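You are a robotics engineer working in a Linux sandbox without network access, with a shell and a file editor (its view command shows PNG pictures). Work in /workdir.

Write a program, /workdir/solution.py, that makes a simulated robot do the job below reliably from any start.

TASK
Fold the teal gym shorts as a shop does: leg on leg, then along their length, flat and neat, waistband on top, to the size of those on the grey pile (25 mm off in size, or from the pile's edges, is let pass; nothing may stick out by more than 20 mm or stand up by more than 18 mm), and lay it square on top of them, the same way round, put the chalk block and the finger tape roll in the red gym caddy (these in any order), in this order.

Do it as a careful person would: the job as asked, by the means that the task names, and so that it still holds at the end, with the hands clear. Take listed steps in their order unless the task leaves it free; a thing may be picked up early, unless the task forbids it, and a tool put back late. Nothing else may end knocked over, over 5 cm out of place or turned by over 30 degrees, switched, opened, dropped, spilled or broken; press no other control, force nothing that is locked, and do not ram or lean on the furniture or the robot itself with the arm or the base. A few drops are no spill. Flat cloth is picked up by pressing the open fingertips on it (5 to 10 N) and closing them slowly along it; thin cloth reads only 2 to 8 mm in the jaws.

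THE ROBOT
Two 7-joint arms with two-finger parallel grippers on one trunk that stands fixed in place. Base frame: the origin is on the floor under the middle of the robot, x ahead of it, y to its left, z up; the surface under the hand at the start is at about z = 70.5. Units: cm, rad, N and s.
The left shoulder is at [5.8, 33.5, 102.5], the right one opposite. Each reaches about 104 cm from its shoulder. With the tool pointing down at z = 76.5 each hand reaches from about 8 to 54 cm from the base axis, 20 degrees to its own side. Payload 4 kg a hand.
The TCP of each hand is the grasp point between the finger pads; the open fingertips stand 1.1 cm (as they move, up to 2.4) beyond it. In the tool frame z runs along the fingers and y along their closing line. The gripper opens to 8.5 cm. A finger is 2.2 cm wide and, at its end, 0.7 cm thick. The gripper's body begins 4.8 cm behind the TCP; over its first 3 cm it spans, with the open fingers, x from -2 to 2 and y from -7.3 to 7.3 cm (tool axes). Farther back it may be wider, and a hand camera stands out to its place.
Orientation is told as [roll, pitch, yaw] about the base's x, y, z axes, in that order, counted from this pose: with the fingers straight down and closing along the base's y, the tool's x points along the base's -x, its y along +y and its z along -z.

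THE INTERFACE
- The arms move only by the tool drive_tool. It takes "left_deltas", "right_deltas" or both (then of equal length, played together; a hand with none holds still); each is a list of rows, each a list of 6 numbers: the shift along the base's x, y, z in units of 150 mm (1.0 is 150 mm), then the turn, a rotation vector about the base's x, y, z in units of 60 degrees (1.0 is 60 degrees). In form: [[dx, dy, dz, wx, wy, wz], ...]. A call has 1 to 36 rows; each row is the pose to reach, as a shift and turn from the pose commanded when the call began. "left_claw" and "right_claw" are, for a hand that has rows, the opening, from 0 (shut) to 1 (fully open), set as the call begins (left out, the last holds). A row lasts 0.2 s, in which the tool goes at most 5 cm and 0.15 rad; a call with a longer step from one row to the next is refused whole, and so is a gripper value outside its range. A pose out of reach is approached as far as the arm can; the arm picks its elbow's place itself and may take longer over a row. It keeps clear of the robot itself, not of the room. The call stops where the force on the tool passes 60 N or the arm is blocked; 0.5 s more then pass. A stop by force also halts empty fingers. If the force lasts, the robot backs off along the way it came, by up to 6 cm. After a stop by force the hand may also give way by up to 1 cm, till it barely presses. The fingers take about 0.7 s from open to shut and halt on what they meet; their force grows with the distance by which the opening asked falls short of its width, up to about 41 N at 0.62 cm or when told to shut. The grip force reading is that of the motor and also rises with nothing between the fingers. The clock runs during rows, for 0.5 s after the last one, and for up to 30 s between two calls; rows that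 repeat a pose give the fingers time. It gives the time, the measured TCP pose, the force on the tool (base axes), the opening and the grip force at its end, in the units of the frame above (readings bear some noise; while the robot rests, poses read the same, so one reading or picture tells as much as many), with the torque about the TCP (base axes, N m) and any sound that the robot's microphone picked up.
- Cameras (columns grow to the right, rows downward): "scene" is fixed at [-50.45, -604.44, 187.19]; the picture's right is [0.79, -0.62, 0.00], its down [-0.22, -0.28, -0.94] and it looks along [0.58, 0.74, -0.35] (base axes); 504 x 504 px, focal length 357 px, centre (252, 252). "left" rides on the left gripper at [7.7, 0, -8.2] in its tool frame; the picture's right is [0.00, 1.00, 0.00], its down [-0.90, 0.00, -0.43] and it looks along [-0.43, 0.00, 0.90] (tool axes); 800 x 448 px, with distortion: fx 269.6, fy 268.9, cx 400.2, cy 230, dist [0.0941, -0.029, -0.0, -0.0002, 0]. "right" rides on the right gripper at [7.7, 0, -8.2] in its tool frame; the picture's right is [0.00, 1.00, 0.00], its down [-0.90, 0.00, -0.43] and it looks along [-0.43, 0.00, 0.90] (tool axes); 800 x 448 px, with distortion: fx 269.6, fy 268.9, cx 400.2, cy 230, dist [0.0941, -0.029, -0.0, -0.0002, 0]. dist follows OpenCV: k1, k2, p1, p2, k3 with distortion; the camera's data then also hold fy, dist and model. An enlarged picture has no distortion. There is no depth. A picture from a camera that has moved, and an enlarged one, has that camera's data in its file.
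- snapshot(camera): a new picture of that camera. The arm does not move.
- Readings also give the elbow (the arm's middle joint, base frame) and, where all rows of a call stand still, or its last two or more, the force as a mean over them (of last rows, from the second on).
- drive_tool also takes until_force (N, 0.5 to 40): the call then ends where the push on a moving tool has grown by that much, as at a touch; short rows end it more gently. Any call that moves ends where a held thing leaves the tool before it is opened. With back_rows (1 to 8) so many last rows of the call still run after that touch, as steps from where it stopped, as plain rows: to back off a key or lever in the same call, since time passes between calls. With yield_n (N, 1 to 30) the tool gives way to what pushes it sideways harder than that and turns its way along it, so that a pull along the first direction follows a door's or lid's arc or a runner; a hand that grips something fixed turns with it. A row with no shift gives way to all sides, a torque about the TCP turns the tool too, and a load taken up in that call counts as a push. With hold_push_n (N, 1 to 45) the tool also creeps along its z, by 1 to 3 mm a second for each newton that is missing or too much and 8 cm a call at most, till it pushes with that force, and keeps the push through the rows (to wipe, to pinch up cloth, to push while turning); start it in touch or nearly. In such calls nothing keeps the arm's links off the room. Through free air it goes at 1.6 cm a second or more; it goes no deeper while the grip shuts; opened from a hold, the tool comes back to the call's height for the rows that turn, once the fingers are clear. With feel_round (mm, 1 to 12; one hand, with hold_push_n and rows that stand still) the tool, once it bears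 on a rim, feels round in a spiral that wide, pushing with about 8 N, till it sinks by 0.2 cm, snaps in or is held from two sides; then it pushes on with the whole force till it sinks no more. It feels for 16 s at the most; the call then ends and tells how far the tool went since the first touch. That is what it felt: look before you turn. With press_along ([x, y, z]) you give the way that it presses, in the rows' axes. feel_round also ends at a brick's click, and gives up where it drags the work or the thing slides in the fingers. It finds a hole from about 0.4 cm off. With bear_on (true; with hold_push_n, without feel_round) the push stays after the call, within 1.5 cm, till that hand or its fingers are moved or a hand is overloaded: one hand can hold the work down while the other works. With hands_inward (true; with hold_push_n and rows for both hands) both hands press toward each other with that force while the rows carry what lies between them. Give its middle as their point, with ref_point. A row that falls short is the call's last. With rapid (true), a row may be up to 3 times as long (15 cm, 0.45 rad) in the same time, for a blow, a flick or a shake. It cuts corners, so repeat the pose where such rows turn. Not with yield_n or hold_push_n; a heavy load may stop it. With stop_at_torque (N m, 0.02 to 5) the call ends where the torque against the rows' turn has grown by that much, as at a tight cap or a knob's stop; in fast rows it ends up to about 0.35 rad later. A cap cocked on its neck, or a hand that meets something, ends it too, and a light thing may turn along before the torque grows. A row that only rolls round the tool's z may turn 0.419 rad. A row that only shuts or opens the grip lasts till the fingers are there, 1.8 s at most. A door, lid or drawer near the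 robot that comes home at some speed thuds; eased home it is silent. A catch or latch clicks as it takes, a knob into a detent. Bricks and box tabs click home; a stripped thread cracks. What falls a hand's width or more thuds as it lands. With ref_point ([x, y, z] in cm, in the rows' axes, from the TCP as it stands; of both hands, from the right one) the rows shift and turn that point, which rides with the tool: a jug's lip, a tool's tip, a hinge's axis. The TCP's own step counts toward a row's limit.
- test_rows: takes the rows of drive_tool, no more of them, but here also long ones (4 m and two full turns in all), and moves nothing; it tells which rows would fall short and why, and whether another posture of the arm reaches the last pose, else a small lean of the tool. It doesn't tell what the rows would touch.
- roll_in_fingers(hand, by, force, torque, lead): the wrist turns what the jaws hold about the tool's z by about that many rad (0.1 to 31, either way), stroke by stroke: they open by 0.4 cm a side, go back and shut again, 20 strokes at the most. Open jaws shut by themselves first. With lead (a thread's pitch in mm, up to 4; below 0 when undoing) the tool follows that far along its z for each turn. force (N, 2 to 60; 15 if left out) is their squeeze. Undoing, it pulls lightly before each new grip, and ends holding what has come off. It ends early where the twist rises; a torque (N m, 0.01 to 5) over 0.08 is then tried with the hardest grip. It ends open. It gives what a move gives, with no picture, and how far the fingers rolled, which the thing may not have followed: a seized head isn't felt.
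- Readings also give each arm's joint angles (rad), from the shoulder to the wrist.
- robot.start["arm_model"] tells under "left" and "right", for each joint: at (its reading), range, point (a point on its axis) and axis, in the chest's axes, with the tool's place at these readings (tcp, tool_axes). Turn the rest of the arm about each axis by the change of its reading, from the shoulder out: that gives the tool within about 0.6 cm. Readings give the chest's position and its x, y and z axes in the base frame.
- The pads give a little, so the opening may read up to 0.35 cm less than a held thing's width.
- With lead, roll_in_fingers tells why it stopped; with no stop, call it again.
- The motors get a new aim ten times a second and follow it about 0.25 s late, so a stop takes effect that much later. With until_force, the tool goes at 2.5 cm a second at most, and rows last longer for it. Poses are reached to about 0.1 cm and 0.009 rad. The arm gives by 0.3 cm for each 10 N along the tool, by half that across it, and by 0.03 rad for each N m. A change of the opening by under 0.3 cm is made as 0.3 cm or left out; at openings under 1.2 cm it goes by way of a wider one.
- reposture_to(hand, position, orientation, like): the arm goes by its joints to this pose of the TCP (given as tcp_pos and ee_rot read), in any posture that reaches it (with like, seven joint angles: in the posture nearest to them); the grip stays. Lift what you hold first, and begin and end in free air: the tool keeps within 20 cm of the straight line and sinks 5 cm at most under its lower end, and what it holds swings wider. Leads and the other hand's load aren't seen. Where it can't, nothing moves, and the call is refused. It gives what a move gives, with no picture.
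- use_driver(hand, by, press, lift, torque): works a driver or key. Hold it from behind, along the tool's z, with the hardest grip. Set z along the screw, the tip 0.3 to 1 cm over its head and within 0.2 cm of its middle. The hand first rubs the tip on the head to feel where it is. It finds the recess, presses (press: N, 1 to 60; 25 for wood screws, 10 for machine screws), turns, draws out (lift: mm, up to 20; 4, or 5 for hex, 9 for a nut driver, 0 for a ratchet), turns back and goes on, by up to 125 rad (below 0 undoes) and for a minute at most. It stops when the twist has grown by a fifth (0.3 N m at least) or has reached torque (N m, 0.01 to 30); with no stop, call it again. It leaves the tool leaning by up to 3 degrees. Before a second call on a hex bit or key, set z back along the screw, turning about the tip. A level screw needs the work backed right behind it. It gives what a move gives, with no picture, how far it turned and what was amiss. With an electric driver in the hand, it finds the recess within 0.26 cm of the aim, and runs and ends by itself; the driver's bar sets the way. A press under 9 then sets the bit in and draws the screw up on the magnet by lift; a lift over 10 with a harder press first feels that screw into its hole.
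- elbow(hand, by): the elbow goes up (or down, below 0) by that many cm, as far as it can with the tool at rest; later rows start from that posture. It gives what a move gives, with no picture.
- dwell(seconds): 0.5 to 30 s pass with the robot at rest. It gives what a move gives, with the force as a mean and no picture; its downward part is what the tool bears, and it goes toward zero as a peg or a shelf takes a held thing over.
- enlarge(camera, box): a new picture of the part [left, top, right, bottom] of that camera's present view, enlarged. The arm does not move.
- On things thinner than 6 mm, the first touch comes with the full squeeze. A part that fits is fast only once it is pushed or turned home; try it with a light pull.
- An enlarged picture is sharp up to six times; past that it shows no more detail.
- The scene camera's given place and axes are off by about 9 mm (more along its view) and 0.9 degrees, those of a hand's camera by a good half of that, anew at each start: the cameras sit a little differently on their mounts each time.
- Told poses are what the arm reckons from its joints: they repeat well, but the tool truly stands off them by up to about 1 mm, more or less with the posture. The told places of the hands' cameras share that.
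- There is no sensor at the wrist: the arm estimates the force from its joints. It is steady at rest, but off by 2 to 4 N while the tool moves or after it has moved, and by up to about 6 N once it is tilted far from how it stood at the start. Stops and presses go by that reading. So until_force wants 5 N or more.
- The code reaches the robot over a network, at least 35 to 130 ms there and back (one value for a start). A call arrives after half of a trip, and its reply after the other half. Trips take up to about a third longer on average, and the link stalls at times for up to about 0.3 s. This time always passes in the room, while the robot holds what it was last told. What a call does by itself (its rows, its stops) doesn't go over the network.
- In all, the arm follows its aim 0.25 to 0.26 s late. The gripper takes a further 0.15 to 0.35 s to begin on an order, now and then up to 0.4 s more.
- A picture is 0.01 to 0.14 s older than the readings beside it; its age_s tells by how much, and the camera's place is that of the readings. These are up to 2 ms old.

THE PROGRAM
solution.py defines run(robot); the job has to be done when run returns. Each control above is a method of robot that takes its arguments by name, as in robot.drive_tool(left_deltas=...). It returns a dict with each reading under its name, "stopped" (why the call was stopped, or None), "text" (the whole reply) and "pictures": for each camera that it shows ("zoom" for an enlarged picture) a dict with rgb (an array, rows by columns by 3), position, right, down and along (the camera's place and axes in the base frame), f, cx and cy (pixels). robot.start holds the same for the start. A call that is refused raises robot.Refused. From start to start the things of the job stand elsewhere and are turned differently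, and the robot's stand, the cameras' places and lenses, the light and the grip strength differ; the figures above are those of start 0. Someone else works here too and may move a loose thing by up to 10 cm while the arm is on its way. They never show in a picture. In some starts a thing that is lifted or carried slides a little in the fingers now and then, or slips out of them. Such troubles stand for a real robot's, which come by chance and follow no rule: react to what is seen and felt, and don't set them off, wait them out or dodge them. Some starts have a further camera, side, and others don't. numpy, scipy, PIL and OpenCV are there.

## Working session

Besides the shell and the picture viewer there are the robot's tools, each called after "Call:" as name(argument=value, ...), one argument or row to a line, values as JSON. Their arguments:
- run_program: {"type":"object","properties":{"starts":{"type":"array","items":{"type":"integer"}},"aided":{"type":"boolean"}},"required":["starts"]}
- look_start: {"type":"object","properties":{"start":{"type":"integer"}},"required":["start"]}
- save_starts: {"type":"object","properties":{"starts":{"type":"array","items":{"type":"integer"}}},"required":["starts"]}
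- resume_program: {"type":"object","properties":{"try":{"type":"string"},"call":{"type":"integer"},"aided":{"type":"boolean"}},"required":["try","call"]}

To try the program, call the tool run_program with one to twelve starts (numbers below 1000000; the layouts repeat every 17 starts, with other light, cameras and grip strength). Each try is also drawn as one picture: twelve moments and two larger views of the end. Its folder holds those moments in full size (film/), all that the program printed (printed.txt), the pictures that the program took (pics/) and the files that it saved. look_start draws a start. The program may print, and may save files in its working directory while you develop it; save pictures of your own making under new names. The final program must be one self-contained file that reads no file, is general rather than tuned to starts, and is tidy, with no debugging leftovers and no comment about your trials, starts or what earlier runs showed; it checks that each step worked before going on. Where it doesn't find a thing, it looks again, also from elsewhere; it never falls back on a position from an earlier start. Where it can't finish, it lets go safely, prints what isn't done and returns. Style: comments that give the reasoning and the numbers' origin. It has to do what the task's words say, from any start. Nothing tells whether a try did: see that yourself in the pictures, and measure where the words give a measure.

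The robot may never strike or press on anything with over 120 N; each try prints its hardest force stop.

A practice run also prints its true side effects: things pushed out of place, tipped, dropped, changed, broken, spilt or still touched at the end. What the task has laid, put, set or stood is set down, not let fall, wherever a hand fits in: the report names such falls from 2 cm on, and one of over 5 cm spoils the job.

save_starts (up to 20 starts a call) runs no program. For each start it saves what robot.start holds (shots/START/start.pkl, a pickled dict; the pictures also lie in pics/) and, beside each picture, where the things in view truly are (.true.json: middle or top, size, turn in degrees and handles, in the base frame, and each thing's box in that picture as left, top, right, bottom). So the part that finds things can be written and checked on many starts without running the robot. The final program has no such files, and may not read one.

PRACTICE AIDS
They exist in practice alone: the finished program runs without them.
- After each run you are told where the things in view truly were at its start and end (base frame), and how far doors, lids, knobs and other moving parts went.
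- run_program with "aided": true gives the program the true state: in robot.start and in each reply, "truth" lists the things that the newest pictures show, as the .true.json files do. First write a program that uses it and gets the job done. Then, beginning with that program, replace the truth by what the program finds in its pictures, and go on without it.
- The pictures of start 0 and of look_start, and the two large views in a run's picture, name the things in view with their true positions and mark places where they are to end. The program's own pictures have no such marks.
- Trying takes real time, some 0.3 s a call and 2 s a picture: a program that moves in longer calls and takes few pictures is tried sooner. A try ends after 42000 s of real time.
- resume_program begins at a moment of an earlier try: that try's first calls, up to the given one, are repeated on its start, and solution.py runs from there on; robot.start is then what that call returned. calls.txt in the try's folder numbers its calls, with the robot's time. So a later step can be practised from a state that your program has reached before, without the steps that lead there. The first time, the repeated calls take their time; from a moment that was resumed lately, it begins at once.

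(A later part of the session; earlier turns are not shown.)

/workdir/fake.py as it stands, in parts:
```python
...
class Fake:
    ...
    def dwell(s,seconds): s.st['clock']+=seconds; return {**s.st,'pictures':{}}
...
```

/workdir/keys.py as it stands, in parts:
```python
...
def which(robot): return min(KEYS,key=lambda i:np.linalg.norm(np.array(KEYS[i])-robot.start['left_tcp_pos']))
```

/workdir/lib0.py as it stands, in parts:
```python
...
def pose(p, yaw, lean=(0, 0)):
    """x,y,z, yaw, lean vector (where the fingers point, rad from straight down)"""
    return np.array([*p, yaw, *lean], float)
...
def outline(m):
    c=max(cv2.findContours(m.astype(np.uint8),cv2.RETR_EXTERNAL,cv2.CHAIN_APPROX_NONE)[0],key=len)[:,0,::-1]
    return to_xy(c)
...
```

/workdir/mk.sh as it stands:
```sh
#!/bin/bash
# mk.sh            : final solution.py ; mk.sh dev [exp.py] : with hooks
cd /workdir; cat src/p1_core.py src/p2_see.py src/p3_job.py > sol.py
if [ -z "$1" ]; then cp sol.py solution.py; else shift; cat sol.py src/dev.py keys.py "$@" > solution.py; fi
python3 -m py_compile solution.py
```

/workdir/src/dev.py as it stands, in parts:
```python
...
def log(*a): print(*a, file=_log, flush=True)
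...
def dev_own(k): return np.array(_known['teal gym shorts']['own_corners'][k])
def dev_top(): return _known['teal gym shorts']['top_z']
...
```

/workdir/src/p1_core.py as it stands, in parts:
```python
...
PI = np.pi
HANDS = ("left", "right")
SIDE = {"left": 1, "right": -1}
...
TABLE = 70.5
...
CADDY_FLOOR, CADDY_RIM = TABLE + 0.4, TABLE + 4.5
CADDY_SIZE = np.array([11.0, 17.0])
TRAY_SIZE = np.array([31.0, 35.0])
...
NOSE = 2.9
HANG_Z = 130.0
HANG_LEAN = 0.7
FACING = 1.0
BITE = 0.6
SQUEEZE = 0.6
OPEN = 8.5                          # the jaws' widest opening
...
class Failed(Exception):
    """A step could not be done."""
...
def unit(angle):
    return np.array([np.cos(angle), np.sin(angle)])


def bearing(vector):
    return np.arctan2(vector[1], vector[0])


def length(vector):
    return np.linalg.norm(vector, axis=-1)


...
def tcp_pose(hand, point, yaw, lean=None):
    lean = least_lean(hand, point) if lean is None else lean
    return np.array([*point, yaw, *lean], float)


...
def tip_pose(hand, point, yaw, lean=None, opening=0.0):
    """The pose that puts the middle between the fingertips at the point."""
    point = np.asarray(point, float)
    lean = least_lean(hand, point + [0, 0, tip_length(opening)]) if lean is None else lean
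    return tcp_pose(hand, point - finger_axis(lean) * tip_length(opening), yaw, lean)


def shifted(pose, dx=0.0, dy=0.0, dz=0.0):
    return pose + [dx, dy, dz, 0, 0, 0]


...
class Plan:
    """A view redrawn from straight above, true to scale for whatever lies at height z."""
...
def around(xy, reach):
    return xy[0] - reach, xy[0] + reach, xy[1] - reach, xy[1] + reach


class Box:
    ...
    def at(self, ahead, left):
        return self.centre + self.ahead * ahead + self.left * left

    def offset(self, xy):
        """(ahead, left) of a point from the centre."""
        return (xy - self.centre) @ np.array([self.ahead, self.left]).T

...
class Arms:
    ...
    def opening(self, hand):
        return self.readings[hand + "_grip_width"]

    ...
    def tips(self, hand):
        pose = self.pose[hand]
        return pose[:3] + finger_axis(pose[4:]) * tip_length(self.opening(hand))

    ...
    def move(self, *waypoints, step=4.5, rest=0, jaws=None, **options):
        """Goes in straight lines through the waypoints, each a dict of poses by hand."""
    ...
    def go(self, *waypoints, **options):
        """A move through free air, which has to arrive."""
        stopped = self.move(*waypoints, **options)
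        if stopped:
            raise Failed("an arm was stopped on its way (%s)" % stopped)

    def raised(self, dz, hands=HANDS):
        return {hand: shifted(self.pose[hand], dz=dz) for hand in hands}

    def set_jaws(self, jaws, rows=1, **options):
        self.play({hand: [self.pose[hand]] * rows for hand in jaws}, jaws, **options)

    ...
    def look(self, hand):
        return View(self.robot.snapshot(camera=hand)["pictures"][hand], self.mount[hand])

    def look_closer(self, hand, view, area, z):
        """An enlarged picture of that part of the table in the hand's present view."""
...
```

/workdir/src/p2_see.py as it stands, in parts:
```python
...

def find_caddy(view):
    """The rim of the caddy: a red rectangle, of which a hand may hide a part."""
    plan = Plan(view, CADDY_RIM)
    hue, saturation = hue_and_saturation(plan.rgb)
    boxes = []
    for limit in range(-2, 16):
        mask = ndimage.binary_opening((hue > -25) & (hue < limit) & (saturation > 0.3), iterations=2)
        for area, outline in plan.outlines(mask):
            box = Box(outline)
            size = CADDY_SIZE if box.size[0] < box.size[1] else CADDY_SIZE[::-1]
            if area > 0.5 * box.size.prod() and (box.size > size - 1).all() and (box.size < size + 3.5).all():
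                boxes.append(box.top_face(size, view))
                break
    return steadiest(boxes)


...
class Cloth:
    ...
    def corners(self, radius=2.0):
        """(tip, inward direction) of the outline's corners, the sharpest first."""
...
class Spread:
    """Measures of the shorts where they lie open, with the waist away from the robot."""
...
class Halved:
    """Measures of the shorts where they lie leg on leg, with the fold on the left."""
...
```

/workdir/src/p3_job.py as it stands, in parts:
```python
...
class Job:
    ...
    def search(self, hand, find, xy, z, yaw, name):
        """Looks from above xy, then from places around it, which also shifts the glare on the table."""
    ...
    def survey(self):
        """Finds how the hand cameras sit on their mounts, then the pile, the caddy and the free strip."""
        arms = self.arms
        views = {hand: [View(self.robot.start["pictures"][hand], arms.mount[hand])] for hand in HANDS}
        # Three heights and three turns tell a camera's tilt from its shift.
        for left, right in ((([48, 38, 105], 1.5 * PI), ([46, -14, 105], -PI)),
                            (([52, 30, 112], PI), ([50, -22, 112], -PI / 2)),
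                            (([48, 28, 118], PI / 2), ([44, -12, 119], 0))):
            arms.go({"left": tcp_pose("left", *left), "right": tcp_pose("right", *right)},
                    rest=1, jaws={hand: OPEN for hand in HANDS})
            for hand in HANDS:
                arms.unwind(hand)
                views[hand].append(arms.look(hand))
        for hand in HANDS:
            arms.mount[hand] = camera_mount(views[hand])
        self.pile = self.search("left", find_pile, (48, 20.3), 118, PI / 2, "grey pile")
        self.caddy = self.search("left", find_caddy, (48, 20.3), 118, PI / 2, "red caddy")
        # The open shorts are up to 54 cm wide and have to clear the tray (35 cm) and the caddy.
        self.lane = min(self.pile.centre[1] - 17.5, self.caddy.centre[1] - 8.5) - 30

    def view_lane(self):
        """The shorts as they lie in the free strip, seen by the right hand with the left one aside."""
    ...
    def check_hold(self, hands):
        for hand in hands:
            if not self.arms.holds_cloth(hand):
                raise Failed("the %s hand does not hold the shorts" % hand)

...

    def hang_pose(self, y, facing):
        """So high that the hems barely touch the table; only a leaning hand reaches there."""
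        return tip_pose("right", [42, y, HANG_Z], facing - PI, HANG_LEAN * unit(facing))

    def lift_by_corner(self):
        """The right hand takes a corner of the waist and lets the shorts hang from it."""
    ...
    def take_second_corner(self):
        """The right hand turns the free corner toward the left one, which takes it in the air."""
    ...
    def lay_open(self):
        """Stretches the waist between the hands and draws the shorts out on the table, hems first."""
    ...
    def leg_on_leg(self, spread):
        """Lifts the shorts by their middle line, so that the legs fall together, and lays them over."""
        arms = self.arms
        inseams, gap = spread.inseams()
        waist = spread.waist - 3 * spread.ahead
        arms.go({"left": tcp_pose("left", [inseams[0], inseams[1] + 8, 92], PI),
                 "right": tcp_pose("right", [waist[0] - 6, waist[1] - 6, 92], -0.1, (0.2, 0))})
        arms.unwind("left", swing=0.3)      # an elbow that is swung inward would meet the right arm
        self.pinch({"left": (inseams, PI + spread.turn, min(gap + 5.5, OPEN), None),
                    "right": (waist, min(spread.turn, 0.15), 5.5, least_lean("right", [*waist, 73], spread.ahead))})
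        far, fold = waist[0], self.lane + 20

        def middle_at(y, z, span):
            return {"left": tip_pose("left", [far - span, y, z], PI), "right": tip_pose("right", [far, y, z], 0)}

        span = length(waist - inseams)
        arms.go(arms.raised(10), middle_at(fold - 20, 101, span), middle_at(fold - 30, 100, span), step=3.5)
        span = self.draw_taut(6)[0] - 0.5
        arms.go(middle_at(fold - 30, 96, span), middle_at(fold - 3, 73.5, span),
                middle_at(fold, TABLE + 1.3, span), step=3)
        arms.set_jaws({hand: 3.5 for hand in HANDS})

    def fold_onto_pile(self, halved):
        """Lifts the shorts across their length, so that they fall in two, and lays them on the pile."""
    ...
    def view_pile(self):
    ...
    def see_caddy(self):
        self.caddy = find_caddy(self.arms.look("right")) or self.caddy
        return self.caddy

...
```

```bash
cd /workdir && rm -rf src_v2 && cp -r src src_v2 && python3 - <<'E'
import re
def sub(f,a,b,n=1):
    s=open(f).read(); assert s.count(a)>=1,(f,a); open(f,'w').write(s.replace(a,b) if n==0 else s.replace(a,b,n))
c,s,j='src/p1_core.py','src/p2_see.py','src/p3_job.py'
sub(s,'def find_caddy(view):','def find_caddy(view, area):')
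sub(s,'plan = Plan(view, CADDY_RIM)','plan = Plan(view, CADDY_RIM, area)')
sub(j,'''self.caddy = self.search("left", find_caddy, (48, 20.3), 118, PI / 2, "red caddy")''','''self.caddy = self.search("left", lambda view: find_caddy(view, around(self.pile.centre, 45)),
                                 (48, 20.3), 118, PI / 2, "red caddy")''')
sub(j,'find_caddy(self.arms.look("right")) or','find_caddy(self.arms.look("right"), around(self.caddy.centre, 24)) or')
sub(j,'''            return {"left": tip_pose("left", [far - span, y, z], PI), "right": tip_pose("right", [far, y, z], 0)}''',
'''            # The right arm passes over the left hand, whose wrist therefore leans out of its way.
            aside = (0, -0.58 if z > 90 else -np.clip((15 - y) / 60, 0, 0.5))
            return {"left": tip_pose("left", [far - span, y, z], PI, aside),
                    "right": tip_pose("right", [far, y, z], 0)}''')
sub(j,'self.lane + 20','self.lane + 22')
sub(c,'HANG_Z = 130.0\nHANG_LEAN = 0.7\nFACING = 1.0\nBITE = 0.6\nSQUEEZE = 0.6','HANG_Z = 129.0\nHANG_LEAN = 0.5\nFACING = 1.2\nBITE = 0.8\nSQUEEZE = 9')
sub(j,'''    def hang_pose(self, y, facing):
        """So high that the hems barely touch the table; only a leaning hand reaches there."""
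        return tip_pose("right", [42, y, HANG_Z], facing - PI, HANG_LEAN * unit(facing))''','''    def hang_pose(self, y, facing, hand="right"):
        """So high that the hems barely touch the table; only a leaning hand reaches there."""
        return tip_pose(hand, [42, y, HANG_Z], facing + SIDE[hand] * PI, HANG_LEAN * unit(facing))''')
E
cat > x6.py <<'E'
def dev_stereo(job,hand,area,z,moves):
    arms=job.arms; p0=arms.pose[hand]
    for d in moves:
        if any(d): arms.go({hand:shifted(p0,*d)},rest=1)
        v=arms.look(hand); arms.look_closer(hand,v,area,z)
def dev_measure(job):
    c=job.view_lane(); lo,hi=c.outline.min(0)-3,c.outline.max(0)+3
    dev_stereo(job,'right',(lo[0],hi[0],lo[1],hi[1]),72,[(0,0,0)])
    return c
def dev_take(job,holder,taker,k,roll,deep,dz,op):
    arms=job.arms; P=[]
    for _ in range(6):
        arms.look(holder); B=dev_own(k); T=arms.tips(holder); P.append(B)
        log('HANG',holder,B-T,'az %.0f'%np.degrees(bearing(B-T)),'abs',B.tolist(),T.tolist())
        if len(P)>1 and length(P[-1]-P[-2])<0.7: break
        job.robot.dwell(seconds=0.5)
    B=np.mean(P[-2:],0); s=SIDE[taker]
    az=s*np.clip(s*bearing(B-T)+(0.15 if taker=='left' else 0),1.0,1.7); out=np.array([*unit(az),0])
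    grasp=tip_pose(taker,B-deep*out+[0,0,dz],az+roll,-1.1*out[:2]); clear=shifted(grasp,*(10*out+[0,0,3]))
    arms.go({taker:clear},step=3,jaws={taker:op}); arms.look(taker)
    arms.go({taker:grasp},step=3); arms.look(taker)
    arms.set_jaws({taker:0}); arms.look(taker); log('REL shut',taker,dev_own(k)-arms.tips(taker),arms.opening(taker))
    job.check_hold(HANDS)
def dev_regrasp(job):
    arms=job.arms
    y=np.clip(job.lane+16,-4,6); top=job.hang_pose(y,-1.2,'left'); out=np.array([*unit(-1.3),0])
    mid={h:tip_pose(h,[41,y-9+SIDE[h]*13,114+SIDE[h]*3],SIDE[h]*PI/2,(0.1,-0.45*SIDE[h])) for h in HANDS}
    low=tip_pose('right',np.array([42,y,HANG_Z-29.5])+8*out,-1.3,-1.0*out[:2])
    arms.go(mid,{'left':top,'right':low},step=3.5)
    arms.set_jaws({'right':OPEN}); arms.go({'right':shifted(low,*(18*out+[0,0,3]))},step=3,rest=3)
    dev_take(job,'left','right',3,0,3.0,0.8,OPEN)
def dev_press(job,force):
    arms=job.arms; P=job.pile
    for a,l,yaw in ((-10.5,11,PI),(-11,3,PI),(-11.5,-9,PI),(-5,-10,1.5*PI),(3,-8,1.5*PI)):
        R=lambda z:{'left':tip_pose('left',[*P.at(a,l),z],yaw+P.turn,None,4)}
        arms.go(R(81),R(76),jaws={'left':4},step=3); arms.set_jaws({'left':4},rows=4,hold_push_n=force,press_along=[0,0,-1])
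        if arms.move(R(81),step=3): arms.move(R(81),step=3)
def dev_main(robot):
    global FOLD_LINE,FOLD_SKEW,NOSE
    I=which(robot); k=VAR.index(I); G=k//3
    FOLD_LINE,FOLD_SKEW,NOSE=((26.3,.6,2.4),(25.1,.6,2.4),(27,0,2.4))[k%3]
    log('VAR',I,'G',G,FOLD_LINE,FOLD_SKEW)
    job=Job(robot); arms=job.arms
    job.survey()
    job.lift_by_corner(); log('REL A',dev_own(3)-arms.tips('right'),arms.opening('right'))
    if G==0: job.take_second_corner(); log('REL shut',dev_own(2)-arms.tips('left'),arms.opening('left'))
    elif G<3: dev_take(job,'right','left',2,-0.7,4.0,0.8,OPEN)
    else: dev_take(job,'right','left',2,0,3.0,1.2,5)
    if G>1: dev_regrasp(job)
    job.lay_open()
    s=Spread(dev_measure(job)); log('SPREAD %.1f %.1f %.0f'%(s.width,s.length,s.cloth.area),'A',dev_own(3)-[*s.corners['right'],TABLE],'B',dev_own(2)-[*s.corners['left'],TABLE],dev_top())
    if s.cloth.area<1700: raise Failed('area')
    job.leg_on_leg(s)
    h=Halved(dev_measure(job)); log('HALVED',h.box.size,'%.0f'%h.cloth.area,dev_top())
    job.fold_onto_pile(h)
    b=job.view_pile(); log('PACKET',job.pile.offset(b.centre),b.size,dev_top())
    eye=arms.pose['left']
    dev_stereo(job,'left',around(job.pile.centre,19),76,[(0,4,0),(10,4,-2),(5,12,0)])
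    arms.go({'right':tcp_pose('right',[45,-25,105],-0.1)})
    dev_press(job,(12,35)[k%2])
    arms.go({'left':eye},rest=1,jaws={'left':OPEN}); arms.look('left'); log('FLAT',(12,35)[k%2],dev_top())
    dev_stereo(job,'left',around(job.pile.centre,19),76,[(0,4,0),(10,4,-2),(5,12,0)])
VAR=[0,1,2,3,4,5,6,7,8,9,10,11]
E
./mk.sh dev x6.py && cat fake.py | head -50
```

```text
import pickle,json,glob,sys,numpy as np,runpy
from scipy.spatial.transform import Rotation as Rot
from vt import load
class Fake:
    class Refused(Exception): pass
    def __init__(s,i,pic):
        s.start=pickle.load(open(f'shots/{i}/start.pkl','rb')); s.pic=load(pic)
        s.start['truth']=[t for f in glob.glob(f'shots/{i}/pics/*.true.json') for t in json.load(open(f))['things']]
        s.st={k:v for k,v in s.start.items() if k not in('pictures','truth')}
    def drive_tool(s,**k):
        n=0
        for h in('left','right'):
            D=k.get(h+'_deltas')
            if D is None: continue
            D=np.array(D); n=len(D); assert 1<=n<=36
            P=np.vstack([np.zeros(3),D[:,:3]*15]); R=Rot.from_rotvec(np.vstack([np.zeros(3),D[:,3:]*np.pi/3]))
            m=3 if k.get('rapid') else 1
            assert np.linalg.norm(np.diff(P,axis=0),axis=1).max()<=5*m
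            assert (R[1:]*R[:-1].inv()).magnitude().max()<=0.15*m
            p0=np.array(s.st[h+'_tcp_pos']); r0=Rot.from_euler('xyz',s.st[h+'_ee_rot'])
            W=p0+P+31*(R*r0).apply([0,0,1]); d=np.linalg.norm(W-[5.8,33.5*(1 if h=='left' else -1),102.5],axis=1)
            if d.max()>72 or d.min()<27: print('!! reach',h,d.min().round(),d.max().round(),p0+P[np.argmax(abs(d-50))])
            s.st[h+'_tcp_pos']=list(p0+P[-1]); s.st[h+'_ee_rot']=list((R[-1]*r0).as_euler('xyz'))
            if h+'_claw' in k: assert 0<=k[h+'_claw']<=1; s.st[h+'_grip_width']=max(0.3,8.5*k[h+'_claw'])
        s.st['clock']+=0.2*n+0.6
        return {**s.st,'pictures':{}}
    def snapshot(s,camera): return {'stopped':None,'text':'','pictures':{camera:s.pic}}
    def enlarge(s,camera,box): return {'stopped':None,'text':'','pictures':{'zoom':s.pic}}
    def test_rows(s,**k): return {"text":""}
    def dwell(s,seconds): s.st['clock']+=seconds; return {**s.st,'pictures':{}}
if __name__=='__main__':
    f=Fake(int(sys.argv[1]),sys.argv[2])
    for t in f.start['truth']:
        if t['name'].startswith('teal') and len(sys.argv)>3: t['own_corners']=[[40.,-26,70],[40,17,70],[83,9,90],[83,-21,70]]
    runpy.run_path('solution.py')['run'](f)
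```

```bash
cd /workdir && cat > x6d.py <<'E'
_tp=tip_pose
def dev_main(robot):
    global dev_own,tip_pose
    job=Job(robot); arms=job.arms
    job.survey(); Job.check_hold=lambda *a:None
    Job.draw_taut=lambda j,m:(length(j.arms.tips('left')-j.arms.tips('right'))+2,True)
    dev_own=lambda k:arms.tips('right')+[5.5,9,-32.5] if k==2 else arms.tips('left')+[3,-11,-32.5]
    top=job.hang_pose(np.clip(job.lane+6,-16,-3),FACING)
    arms.go({'right':top,'left':tcp_pose("left", [46, top[1] + 38, top[2] - 26], PI / 2, (0, -1.0))})
    dev_take(job,'right','left',2,-0.7,4.0,0.8,OPEN); dev_regrasp(job)
    tip_pose=lambda h,p,*a,**k:_tp(h,[p[0],p[1],max(p[2],85)],*a,**k)
    job.lay_open(); job.view_lane()
    class S: ahead=unit(0); turn=0; waist=np.array([np.clip(job.pile.centre[0]+28.5,74,77.5),job.lane]); inseams=lambda s:(s.waist-[34,1],1)
    Job.pinch=lambda j,spots:j.arms.go({h:tip_pose(h,[*xy,72],yaw,lean,op) for h,(xy,yaw,op,lean) in spots.items()})
    job.leg_on_leg(S()); tip_pose=_tp
    job.view_lane(); arms.go({'right':tcp_pose('right',[45,-25,105],-0.1)}); dev_press(job,12)
E
./mk.sh dev x6.py x6d.py
```

```text
(no output)
```

Call:
run_program(
  starts=[0,3,8],
  aided=true,
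)

```text
start 0: the program ran to its end; ended at 69 s after 43 calls; force stops 0; side effects: none; picture: runs/015_start0/film.png
truly, at the start (base frame, cm): teal gym shorts middle [55.5, -17.3, 74.0], its own corners (two of the hem, then the upper outer ends) [[60.4, -18.4, 70.6], [59.9, -6.6, 70.6], [48.8, -5.4, 71.0], [46.5, -20.2, 70.7]], the middle of its top edge [53.4, -9.6, 70.6], 18% lying open; chalk block middle [73.6, 32.1, 72.0], turned -81.0 degrees; red gym caddy top [73.2, 16.5, 70.9], turned -90.0 degrees; finger tape roll middle [73.0, 43.3, 71.7], turned -83.0 degrees; folded gym shorts middle [49.6, 31.5, 73.3], turned -88.0 degrees; folded gym shorts middle [48.8, 31.3, 71.7], turned -91.0 degrees; linen tray middle [49.9, 32.1, 71.1], turned -90.0 degrees
truly, at the end (base frame, cm): teal gym shorts middle [55.5, -17.3, 74.0], its own corners (two of the hem, then the upper outer ends) [[60.4, -18.4, 70.6], [59.9, -6.6, 70.6], [48.8, -5.4, 71.0], [46.5, -20.2, 70.7]], the middle of its top edge [53.4, -9.6, 70.6], 18% lying open; chalk block middle [73.6, 32.1, 72.0], turned -81.0 degrees; red gym caddy top [73.2, 16.5, 70.9], turned -90.0 degrees; finger tape roll middle [73.0, 43.3, 71.7], turned -83.0 degrees; coffee pad middle [75.0, -52.5, 72.3], turned 0.0 degrees; coffee pad middle [75.0, -52.5, 71.1], turned 0.0 degrees; coffee dripper middle [85.7, -57.8, 86.4], turned 170.0 degrees; coffee carafe middle [85.4, -57.7, 76.3], turned 170.0 degrees; gym caddy middle [73.2, 16.5, 72.7], turned -90.0 degrees; coffee mill middle [64.0, -62.0, 78.8], turned -90.0 degrees; coffee mill drawer middle [61.8, -62.0, 73.7], slid to 0.0 (shut 0.0, open 7.5)
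truly, parts that move: coffee mill crank turns from 0 (shut) to 360 (open) degrees: 0 at the start, 0 to 0 on the way, 0 at the end; coffee mill drawer slides from 0 (shut) to 75 (open) mm: 0 at the start, 0 to 0 on the way, 0 at the end
 its way (%s)" % stopped)
<run_path>.Failed: an arm was stopped on its way (out of reach)

start 3: the program ran to its end; ended at 103 s after 63 calls; force stops 0; side effects: none; picture: runs/015_start3/film.png
truly, at the start (base frame, cm): teal gym shorts middle [45.5, 2.7, 74.0], its own corners (two of the hem, then the upper outer ends) [[50.4, 1.6, 70.6], [49.9, 13.4, 70.6], [38.8, 14.6, 71.0], [36.5, -0.2, 70.7]], the middle of its top edge [43.4, 10.4, 70.6], 18% lying open; chalk block middle [64.7, 52.0, 72.0], turned -122.0 degrees; red gym caddy top [63.2, 36.5, 70.9], turned -90.0 degrees; finger tape roll middle [61.6, 62.8, 71.7], turned -107.0 degrees; gym caddy middle [63.2, 36.5, 72.7], turned -90.0 degrees; folded gym shorts middle [37.8, 47.5, 73.3], turned -90.0 degrees; folded gym shorts middle [37.0, 47.4, 71.7], turned -93.0 degrees; linen tray middle [38.2, 48.0, 71.1], turned -92.0 degrees
truly, at the end (base frame, cm): teal gym shorts middle [45.5, 2.7, 74.0], its own corners (two of the hem, then the upper outer ends) [[50.4, 1.6, 70.6], [49.9, 13.4, 70.6], [38.8, 14.6, 71.0], [36.5, -0.2, 70.7]], the middle of its top edge [43.4, 10.4, 70.6], 18% lying open; chalk block middle [64.7, 52.0, 72.0], turned -122.0 degrees; red gym caddy top [63.2, 36.5, 70.9], turned -90.0 degrees; folded gym shorts middle [37.8, 47.5, 73.3], turned -90.0 degrees; linen tray middle [38.2, 48.0, 71.1], turned -92.0 degrees; gym caddy middle [63.2, 36.5, 72.7], turned -90.0 degrees; coffee mill crank middle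 [54.0, -48.7, 90.3], turned to 0.0 degrees (shut 0.0, open 360.0); coffee mill middle [54.0, -42.0, 78.8], turned -90.0 degrees; coffee mill drawer middle [51.8, -42.0, 73.7], slid to 0.0 (shut 0.0, open 7.5); coffee pad middle [65.0, -32.5, 72.3], turned 0.0 degrees; coffee dripper middle [75.7, -37.8, 86.4], turned 170.0 degrees; coffee pad middle [65.0, -32.5, 71.1], turned 0.0 degrees; coffee carafe middle [75.4, -37.7, 76.3], turned 170.0 degrees
truly, parts that move: coffee mill crank turns from 0 (shut) to 360 (open) degrees: 0 at the start, 0 to 0 on the way, 0 at the end; coffee mill drawer slides from 0 (shut) to 75 (open) mm: 0 at the start, 0 to 0 on the way, 0 at the end

start 8: the program ran to its end; ended at 107 s after 64 calls; force stops 0; side effects: none; picture: runs/015_start8/film.png
truly, at the start (base frame, cm): teal gym shorts middle [45.5, -7.3, 74.0], its own corners (two of the hem, then the upper outer ends) [[50.4, -8.4, 70.6], [49.9, 3.4, 70.6], [38.8, 4.6, 71.0], [36.5, -10.2, 70.7]], the middle of its top edge [43.4, 0.4, 70.6], 18% lying open; chalk block middle [64.3, 42.4, 72.0], turned -98.0 degrees; red gym caddy top [60.3, 27.0, 70.9], turned -89.0 degrees; finger tape roll middle [61.5, 53.6, 71.7], turned -105.0 degrees; coffee pad middle [65.0, -42.5, 72.3], turned 0.0 degrees; coffee pad middle [65.0, -42.5, 71.1], turned 0.0 degrees; coffee mill middle [54.0, -52.0, 78.8], turned -90.0 degrees; coffee mill crank middle [54.0, -58.7, 90.3], turned to 0.0 degrees (shut 0.0, open 360.0); coffee mill drawer middle [51.8, -52.0, 73.7], slid to 0.0 (shut 0.0, open 7.5); coffee dripper middle [75.7, -47.8, 86.4], turned 170.0 degrees; folded gym shorts middle [36.2, 38.8, 73.3], turned -91.0 degrees; gym caddy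 middle [60.3, 27.0, 72.7], turned -89.0 degrees; folded gym shorts middle [35.4, 38.7, 71.7], turned -93.0 degrees; linen tray middle [36.6, 39.3, 71.1], turned -92.0 degrees; coffee carafe middle [75.4, -47.7, 76.3], turned 170.0 degrees
truly, at the end (base frame, cm): teal gym shorts middle [45.5, -7.3, 74.0], its own corners (two of the hem, then the upper outer ends) [[50.4, -8.4, 70.6], [49.9, 3.4, 70.6], [38.8, 4.6, 71.0], [36.5, -10.2, 70.7]], the middle of its top edge [43.4, 0.4, 70.6], 18% lying open; chalk block middle [64.3, 42.4, 72.0], turned -98.0 degrees; red gym caddy top [60.3, 27.0, 70.9], turned -89.0 degrees; folded gym shorts middle [36.2, 38.8, 73.3], turned -91.0 degrees; linen tray middle [36.6, 39.3, 71.1], turned -92.0 degrees; folded gym shorts middle [35.4, 38.7, 71.7], turned -93.0 degrees; gym caddy middle [60.3, 27.0, 72.7], turned -89.0 degrees; coffee mill crank middle [54.0, -58.7, 90.3], turned to 0.0 degrees (shut 0.0, open 360.0); coffee mill middle [54.0, -52.0, 78.8], turned -90.0 degrees; coffee mill drawer middle [51.8, -52.0, 73.7], slid to 0.0 (shut 0.0, open 7.5); coffee pad middle [65.0, -42.5, 72.3], turned 0.0 degrees; coffee pad middle [65.0, -42.5, 71.1], turned 0.0 degrees; coffee dripper middle [75.7, -47.8, 86.4], turned 170.0 degrees
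truly, parts that move: coffee mill crank turns from 0 (shut) to 360 (open) degrees: 0 at the start, 0 to 0 on the way, 0 at the end; coffee mill drawer slides from 0 (shut) to 75 (open) mm: 0 at the start, 0 to 0 on the way, 0 at the end
```

```bash
cd /workdir; grep -h "!!\|STOP\|^real" runs/015_start*/log.txt | cut -c1-420; grep "leg_on_leg" runs/015_start0/log.txt | cut -c1-260; grep "dev_press" runs/015_start8/log.txt | cut -c1-160 | head -8
```

```text
43 drive leg_on_leg:779<dev_main:1101 t=69 L[ 43.4 -23.1 86.8] w8.51 g0 F[0 0 1] q[ 1. 1. 0. 0.8 -0. 1.3 -1. ] R[ 74.4 -22.2 90.4] w8.51 g0 F[-1 1 1] q[-0.1 1.2 -1.1 0.6 1. 1.6 2.7] !! left hand out of reach, approached as far as the arm can: row 1 (row 1: the arm would meet the other arm; short by 3.3 cm and 0.0 rad)
real 295
real 455
real 460
40 drive leg_on_leg:765<dev_main:1101 t=61 L[ 43.6 -15. 92. ] w8.51 g0 F[ 0 0 -1] q[ 0.7 0.9 -0.4 1. 0.3 1.3 -1.1] R[ 68.5 -28.1 92. ] w8.51 g0 F[-1 1 3] q[-0.2 0.8 -0.5 1.2 0.4 1. 2.7]
41 repos leg_on_leg:767<dev_main:1101 t=64 L[ 43.6 -15. 92. ] w8.51 g0 F[1 0 0] q[ 1.1 0.8 0.4 1. -0.3 1.3 -0.7]
42 drive leg_on_leg:768<dev_main:1101 t=67 L[ 43.4 -23.2 86.7] w8.51 g0 F[0 0 1] q[ 1. 1. 0. 0.8 -0. 1.3 -1. ] R[ 74.5 -22.2 87. ] w8.51 g0 F[1 0 1] q[ 0. 1.1 -0.5 0.6 0.4 1.4 2.8]
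43 drive leg_on_leg:779<dev_main:1101 t=69 L[ 43.4 -23.1 86.8] w8.51 g0 F[0 0 1] q[ 1. 1. 0. 0.8 -0. 1.3 -1. ] R[ 74.4 -22.2 90.4] w8.51 g0 F[-1 1 1] q[-0.1 1.2 -1.1 0.6 1. 1.6 2.7] !! left hand out of reach, approached as far as the arm can: row 1 (row 1: the
== leg_on_leg [[60.4,-18.4,70.6],[59.9,-6.6,70.6],[48.8,-5.4,71.0],[46.5,-20.2,70.7]] [53.4,-9.6,70.6] 0.18 82.7 [[60.4,-5.2,70.7],[47.6,-5.4,70.9],[51.5,-28.8,70.6],[64.5,-24.2,74.8]]
    job.leg_on_leg(S()); tip_pose=_tp
  File "solution.py", line 779, in leg_on_leg
50 drive dev_press:1059<dev_main:1102 t=86 L[26.8 50.6 78.2] w4.05 g0 F[-1 4 4] q[-0.4 0.6 0.4 2.2 -0.4 0.6 1.1]
51 drive dev_press:1059<dev_main:1102 t=88 L[26.8 50.5 77.5] w4.05 g0 F[-1 3 3] q[-0.4 0.6 0.4 2.2 -0.4 0.6 1.1]
52 drive dev_press:1060<dev_main:1102 t=89 L[26.7 50.5 83.3] w4.05 g0 F[1 2 0] q[-0.3 0.4 0.5 2.3 -0.3 0.7 1. ]
53 drive dev_press:1059<dev_main:1102 t=90 L[26.5 42.6 78. ] w4.05 g0 F[2 5 1] q[-0.1 0.6 0.4 2.2 -0.3 0.7 0.8]
54 drive dev_press:1059<dev_main:1102 t=92 L[26.4 42.7 77.3] w4.05 g0 F[-2 3 3] q[-0.1 0.7 0.4 2.2 -0.3 0.7 0.8]
55 drive dev_press:1060<dev_main:1102 t=93 L[26.4 42.6 83.2] w4.05 g0 F[0 5 2] q[-0.1 0.5 0.5 2.2 -0.2 0.8 0.7]
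56 drive dev_press:1059<dev_main:1102 t=95 L[25.8 30.1 77.9] w4.05 g0 F[0 2 2] q[ 0.4 0.7 0.4 2.2 -0.3 0.8 0.2]
57 drive dev_press:1059<dev_main:1102 t=96 L[25.9 30.1 77.2] w4.05 g0 F[0 4 3] q[ 0.4 0.7 0.4 2.2 -0.3 0.7 0.2]
```

```bash
cd /workdir && cat > ed.py <<'E'
def sub(f,a,b,n=1):
    s=open(f).read(); assert s.count(a)>=1,(f,a); open(f,'w').write(s.replace(a,b) if n==0 else s.replace(a,b,n))
c,s,j='src/p1_core.py','src/p2_see.py','src/p3_job.py'
E
python3 - <<'E'
from ed import *
sub(j,'''        # The open shorts are up to 54 cm wide and have to clear the tray (35 cm) and the caddy.
        self.lane = min(self.pile.centre[1] - 17.5, self.caddy.centre[1] - 8.5) - 30''','''        # The open shorts are 56 cm wide beside the tray and 48 cm beside the caddy.
        self.lane = min(self.pile.centre[1] - TRAY_SIZE[1] / 2 - 29.5, self.caddy.centre[1] - CADDY_SIZE[1] / 2 - 26)''')
sub(j,'''        arms.go(arms.raised(10), middle_at(fold - 20, 101, span), middle_at(fold - 30, 100, span), step=3.5)''','''        lifted = {"left": tip_pose("left", [*inseams, TABLE + 11], PI, (0, -0.4)), **arms.raised(11, ["right"])}
        arms.go(lifted, middle_at(fold - 20, 101, span), middle_at(fold - 30, 100, span), step=3.5)''')
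sub(j,'self.lane + 22','self.lane + 21')
E
sed -i 's/arms.go(R(81),R(76),jaws/arms.move(R(81),R(75.5),jaws/' x6.py; ./mk.sh dev x6.py
```

```text
(no output)
```

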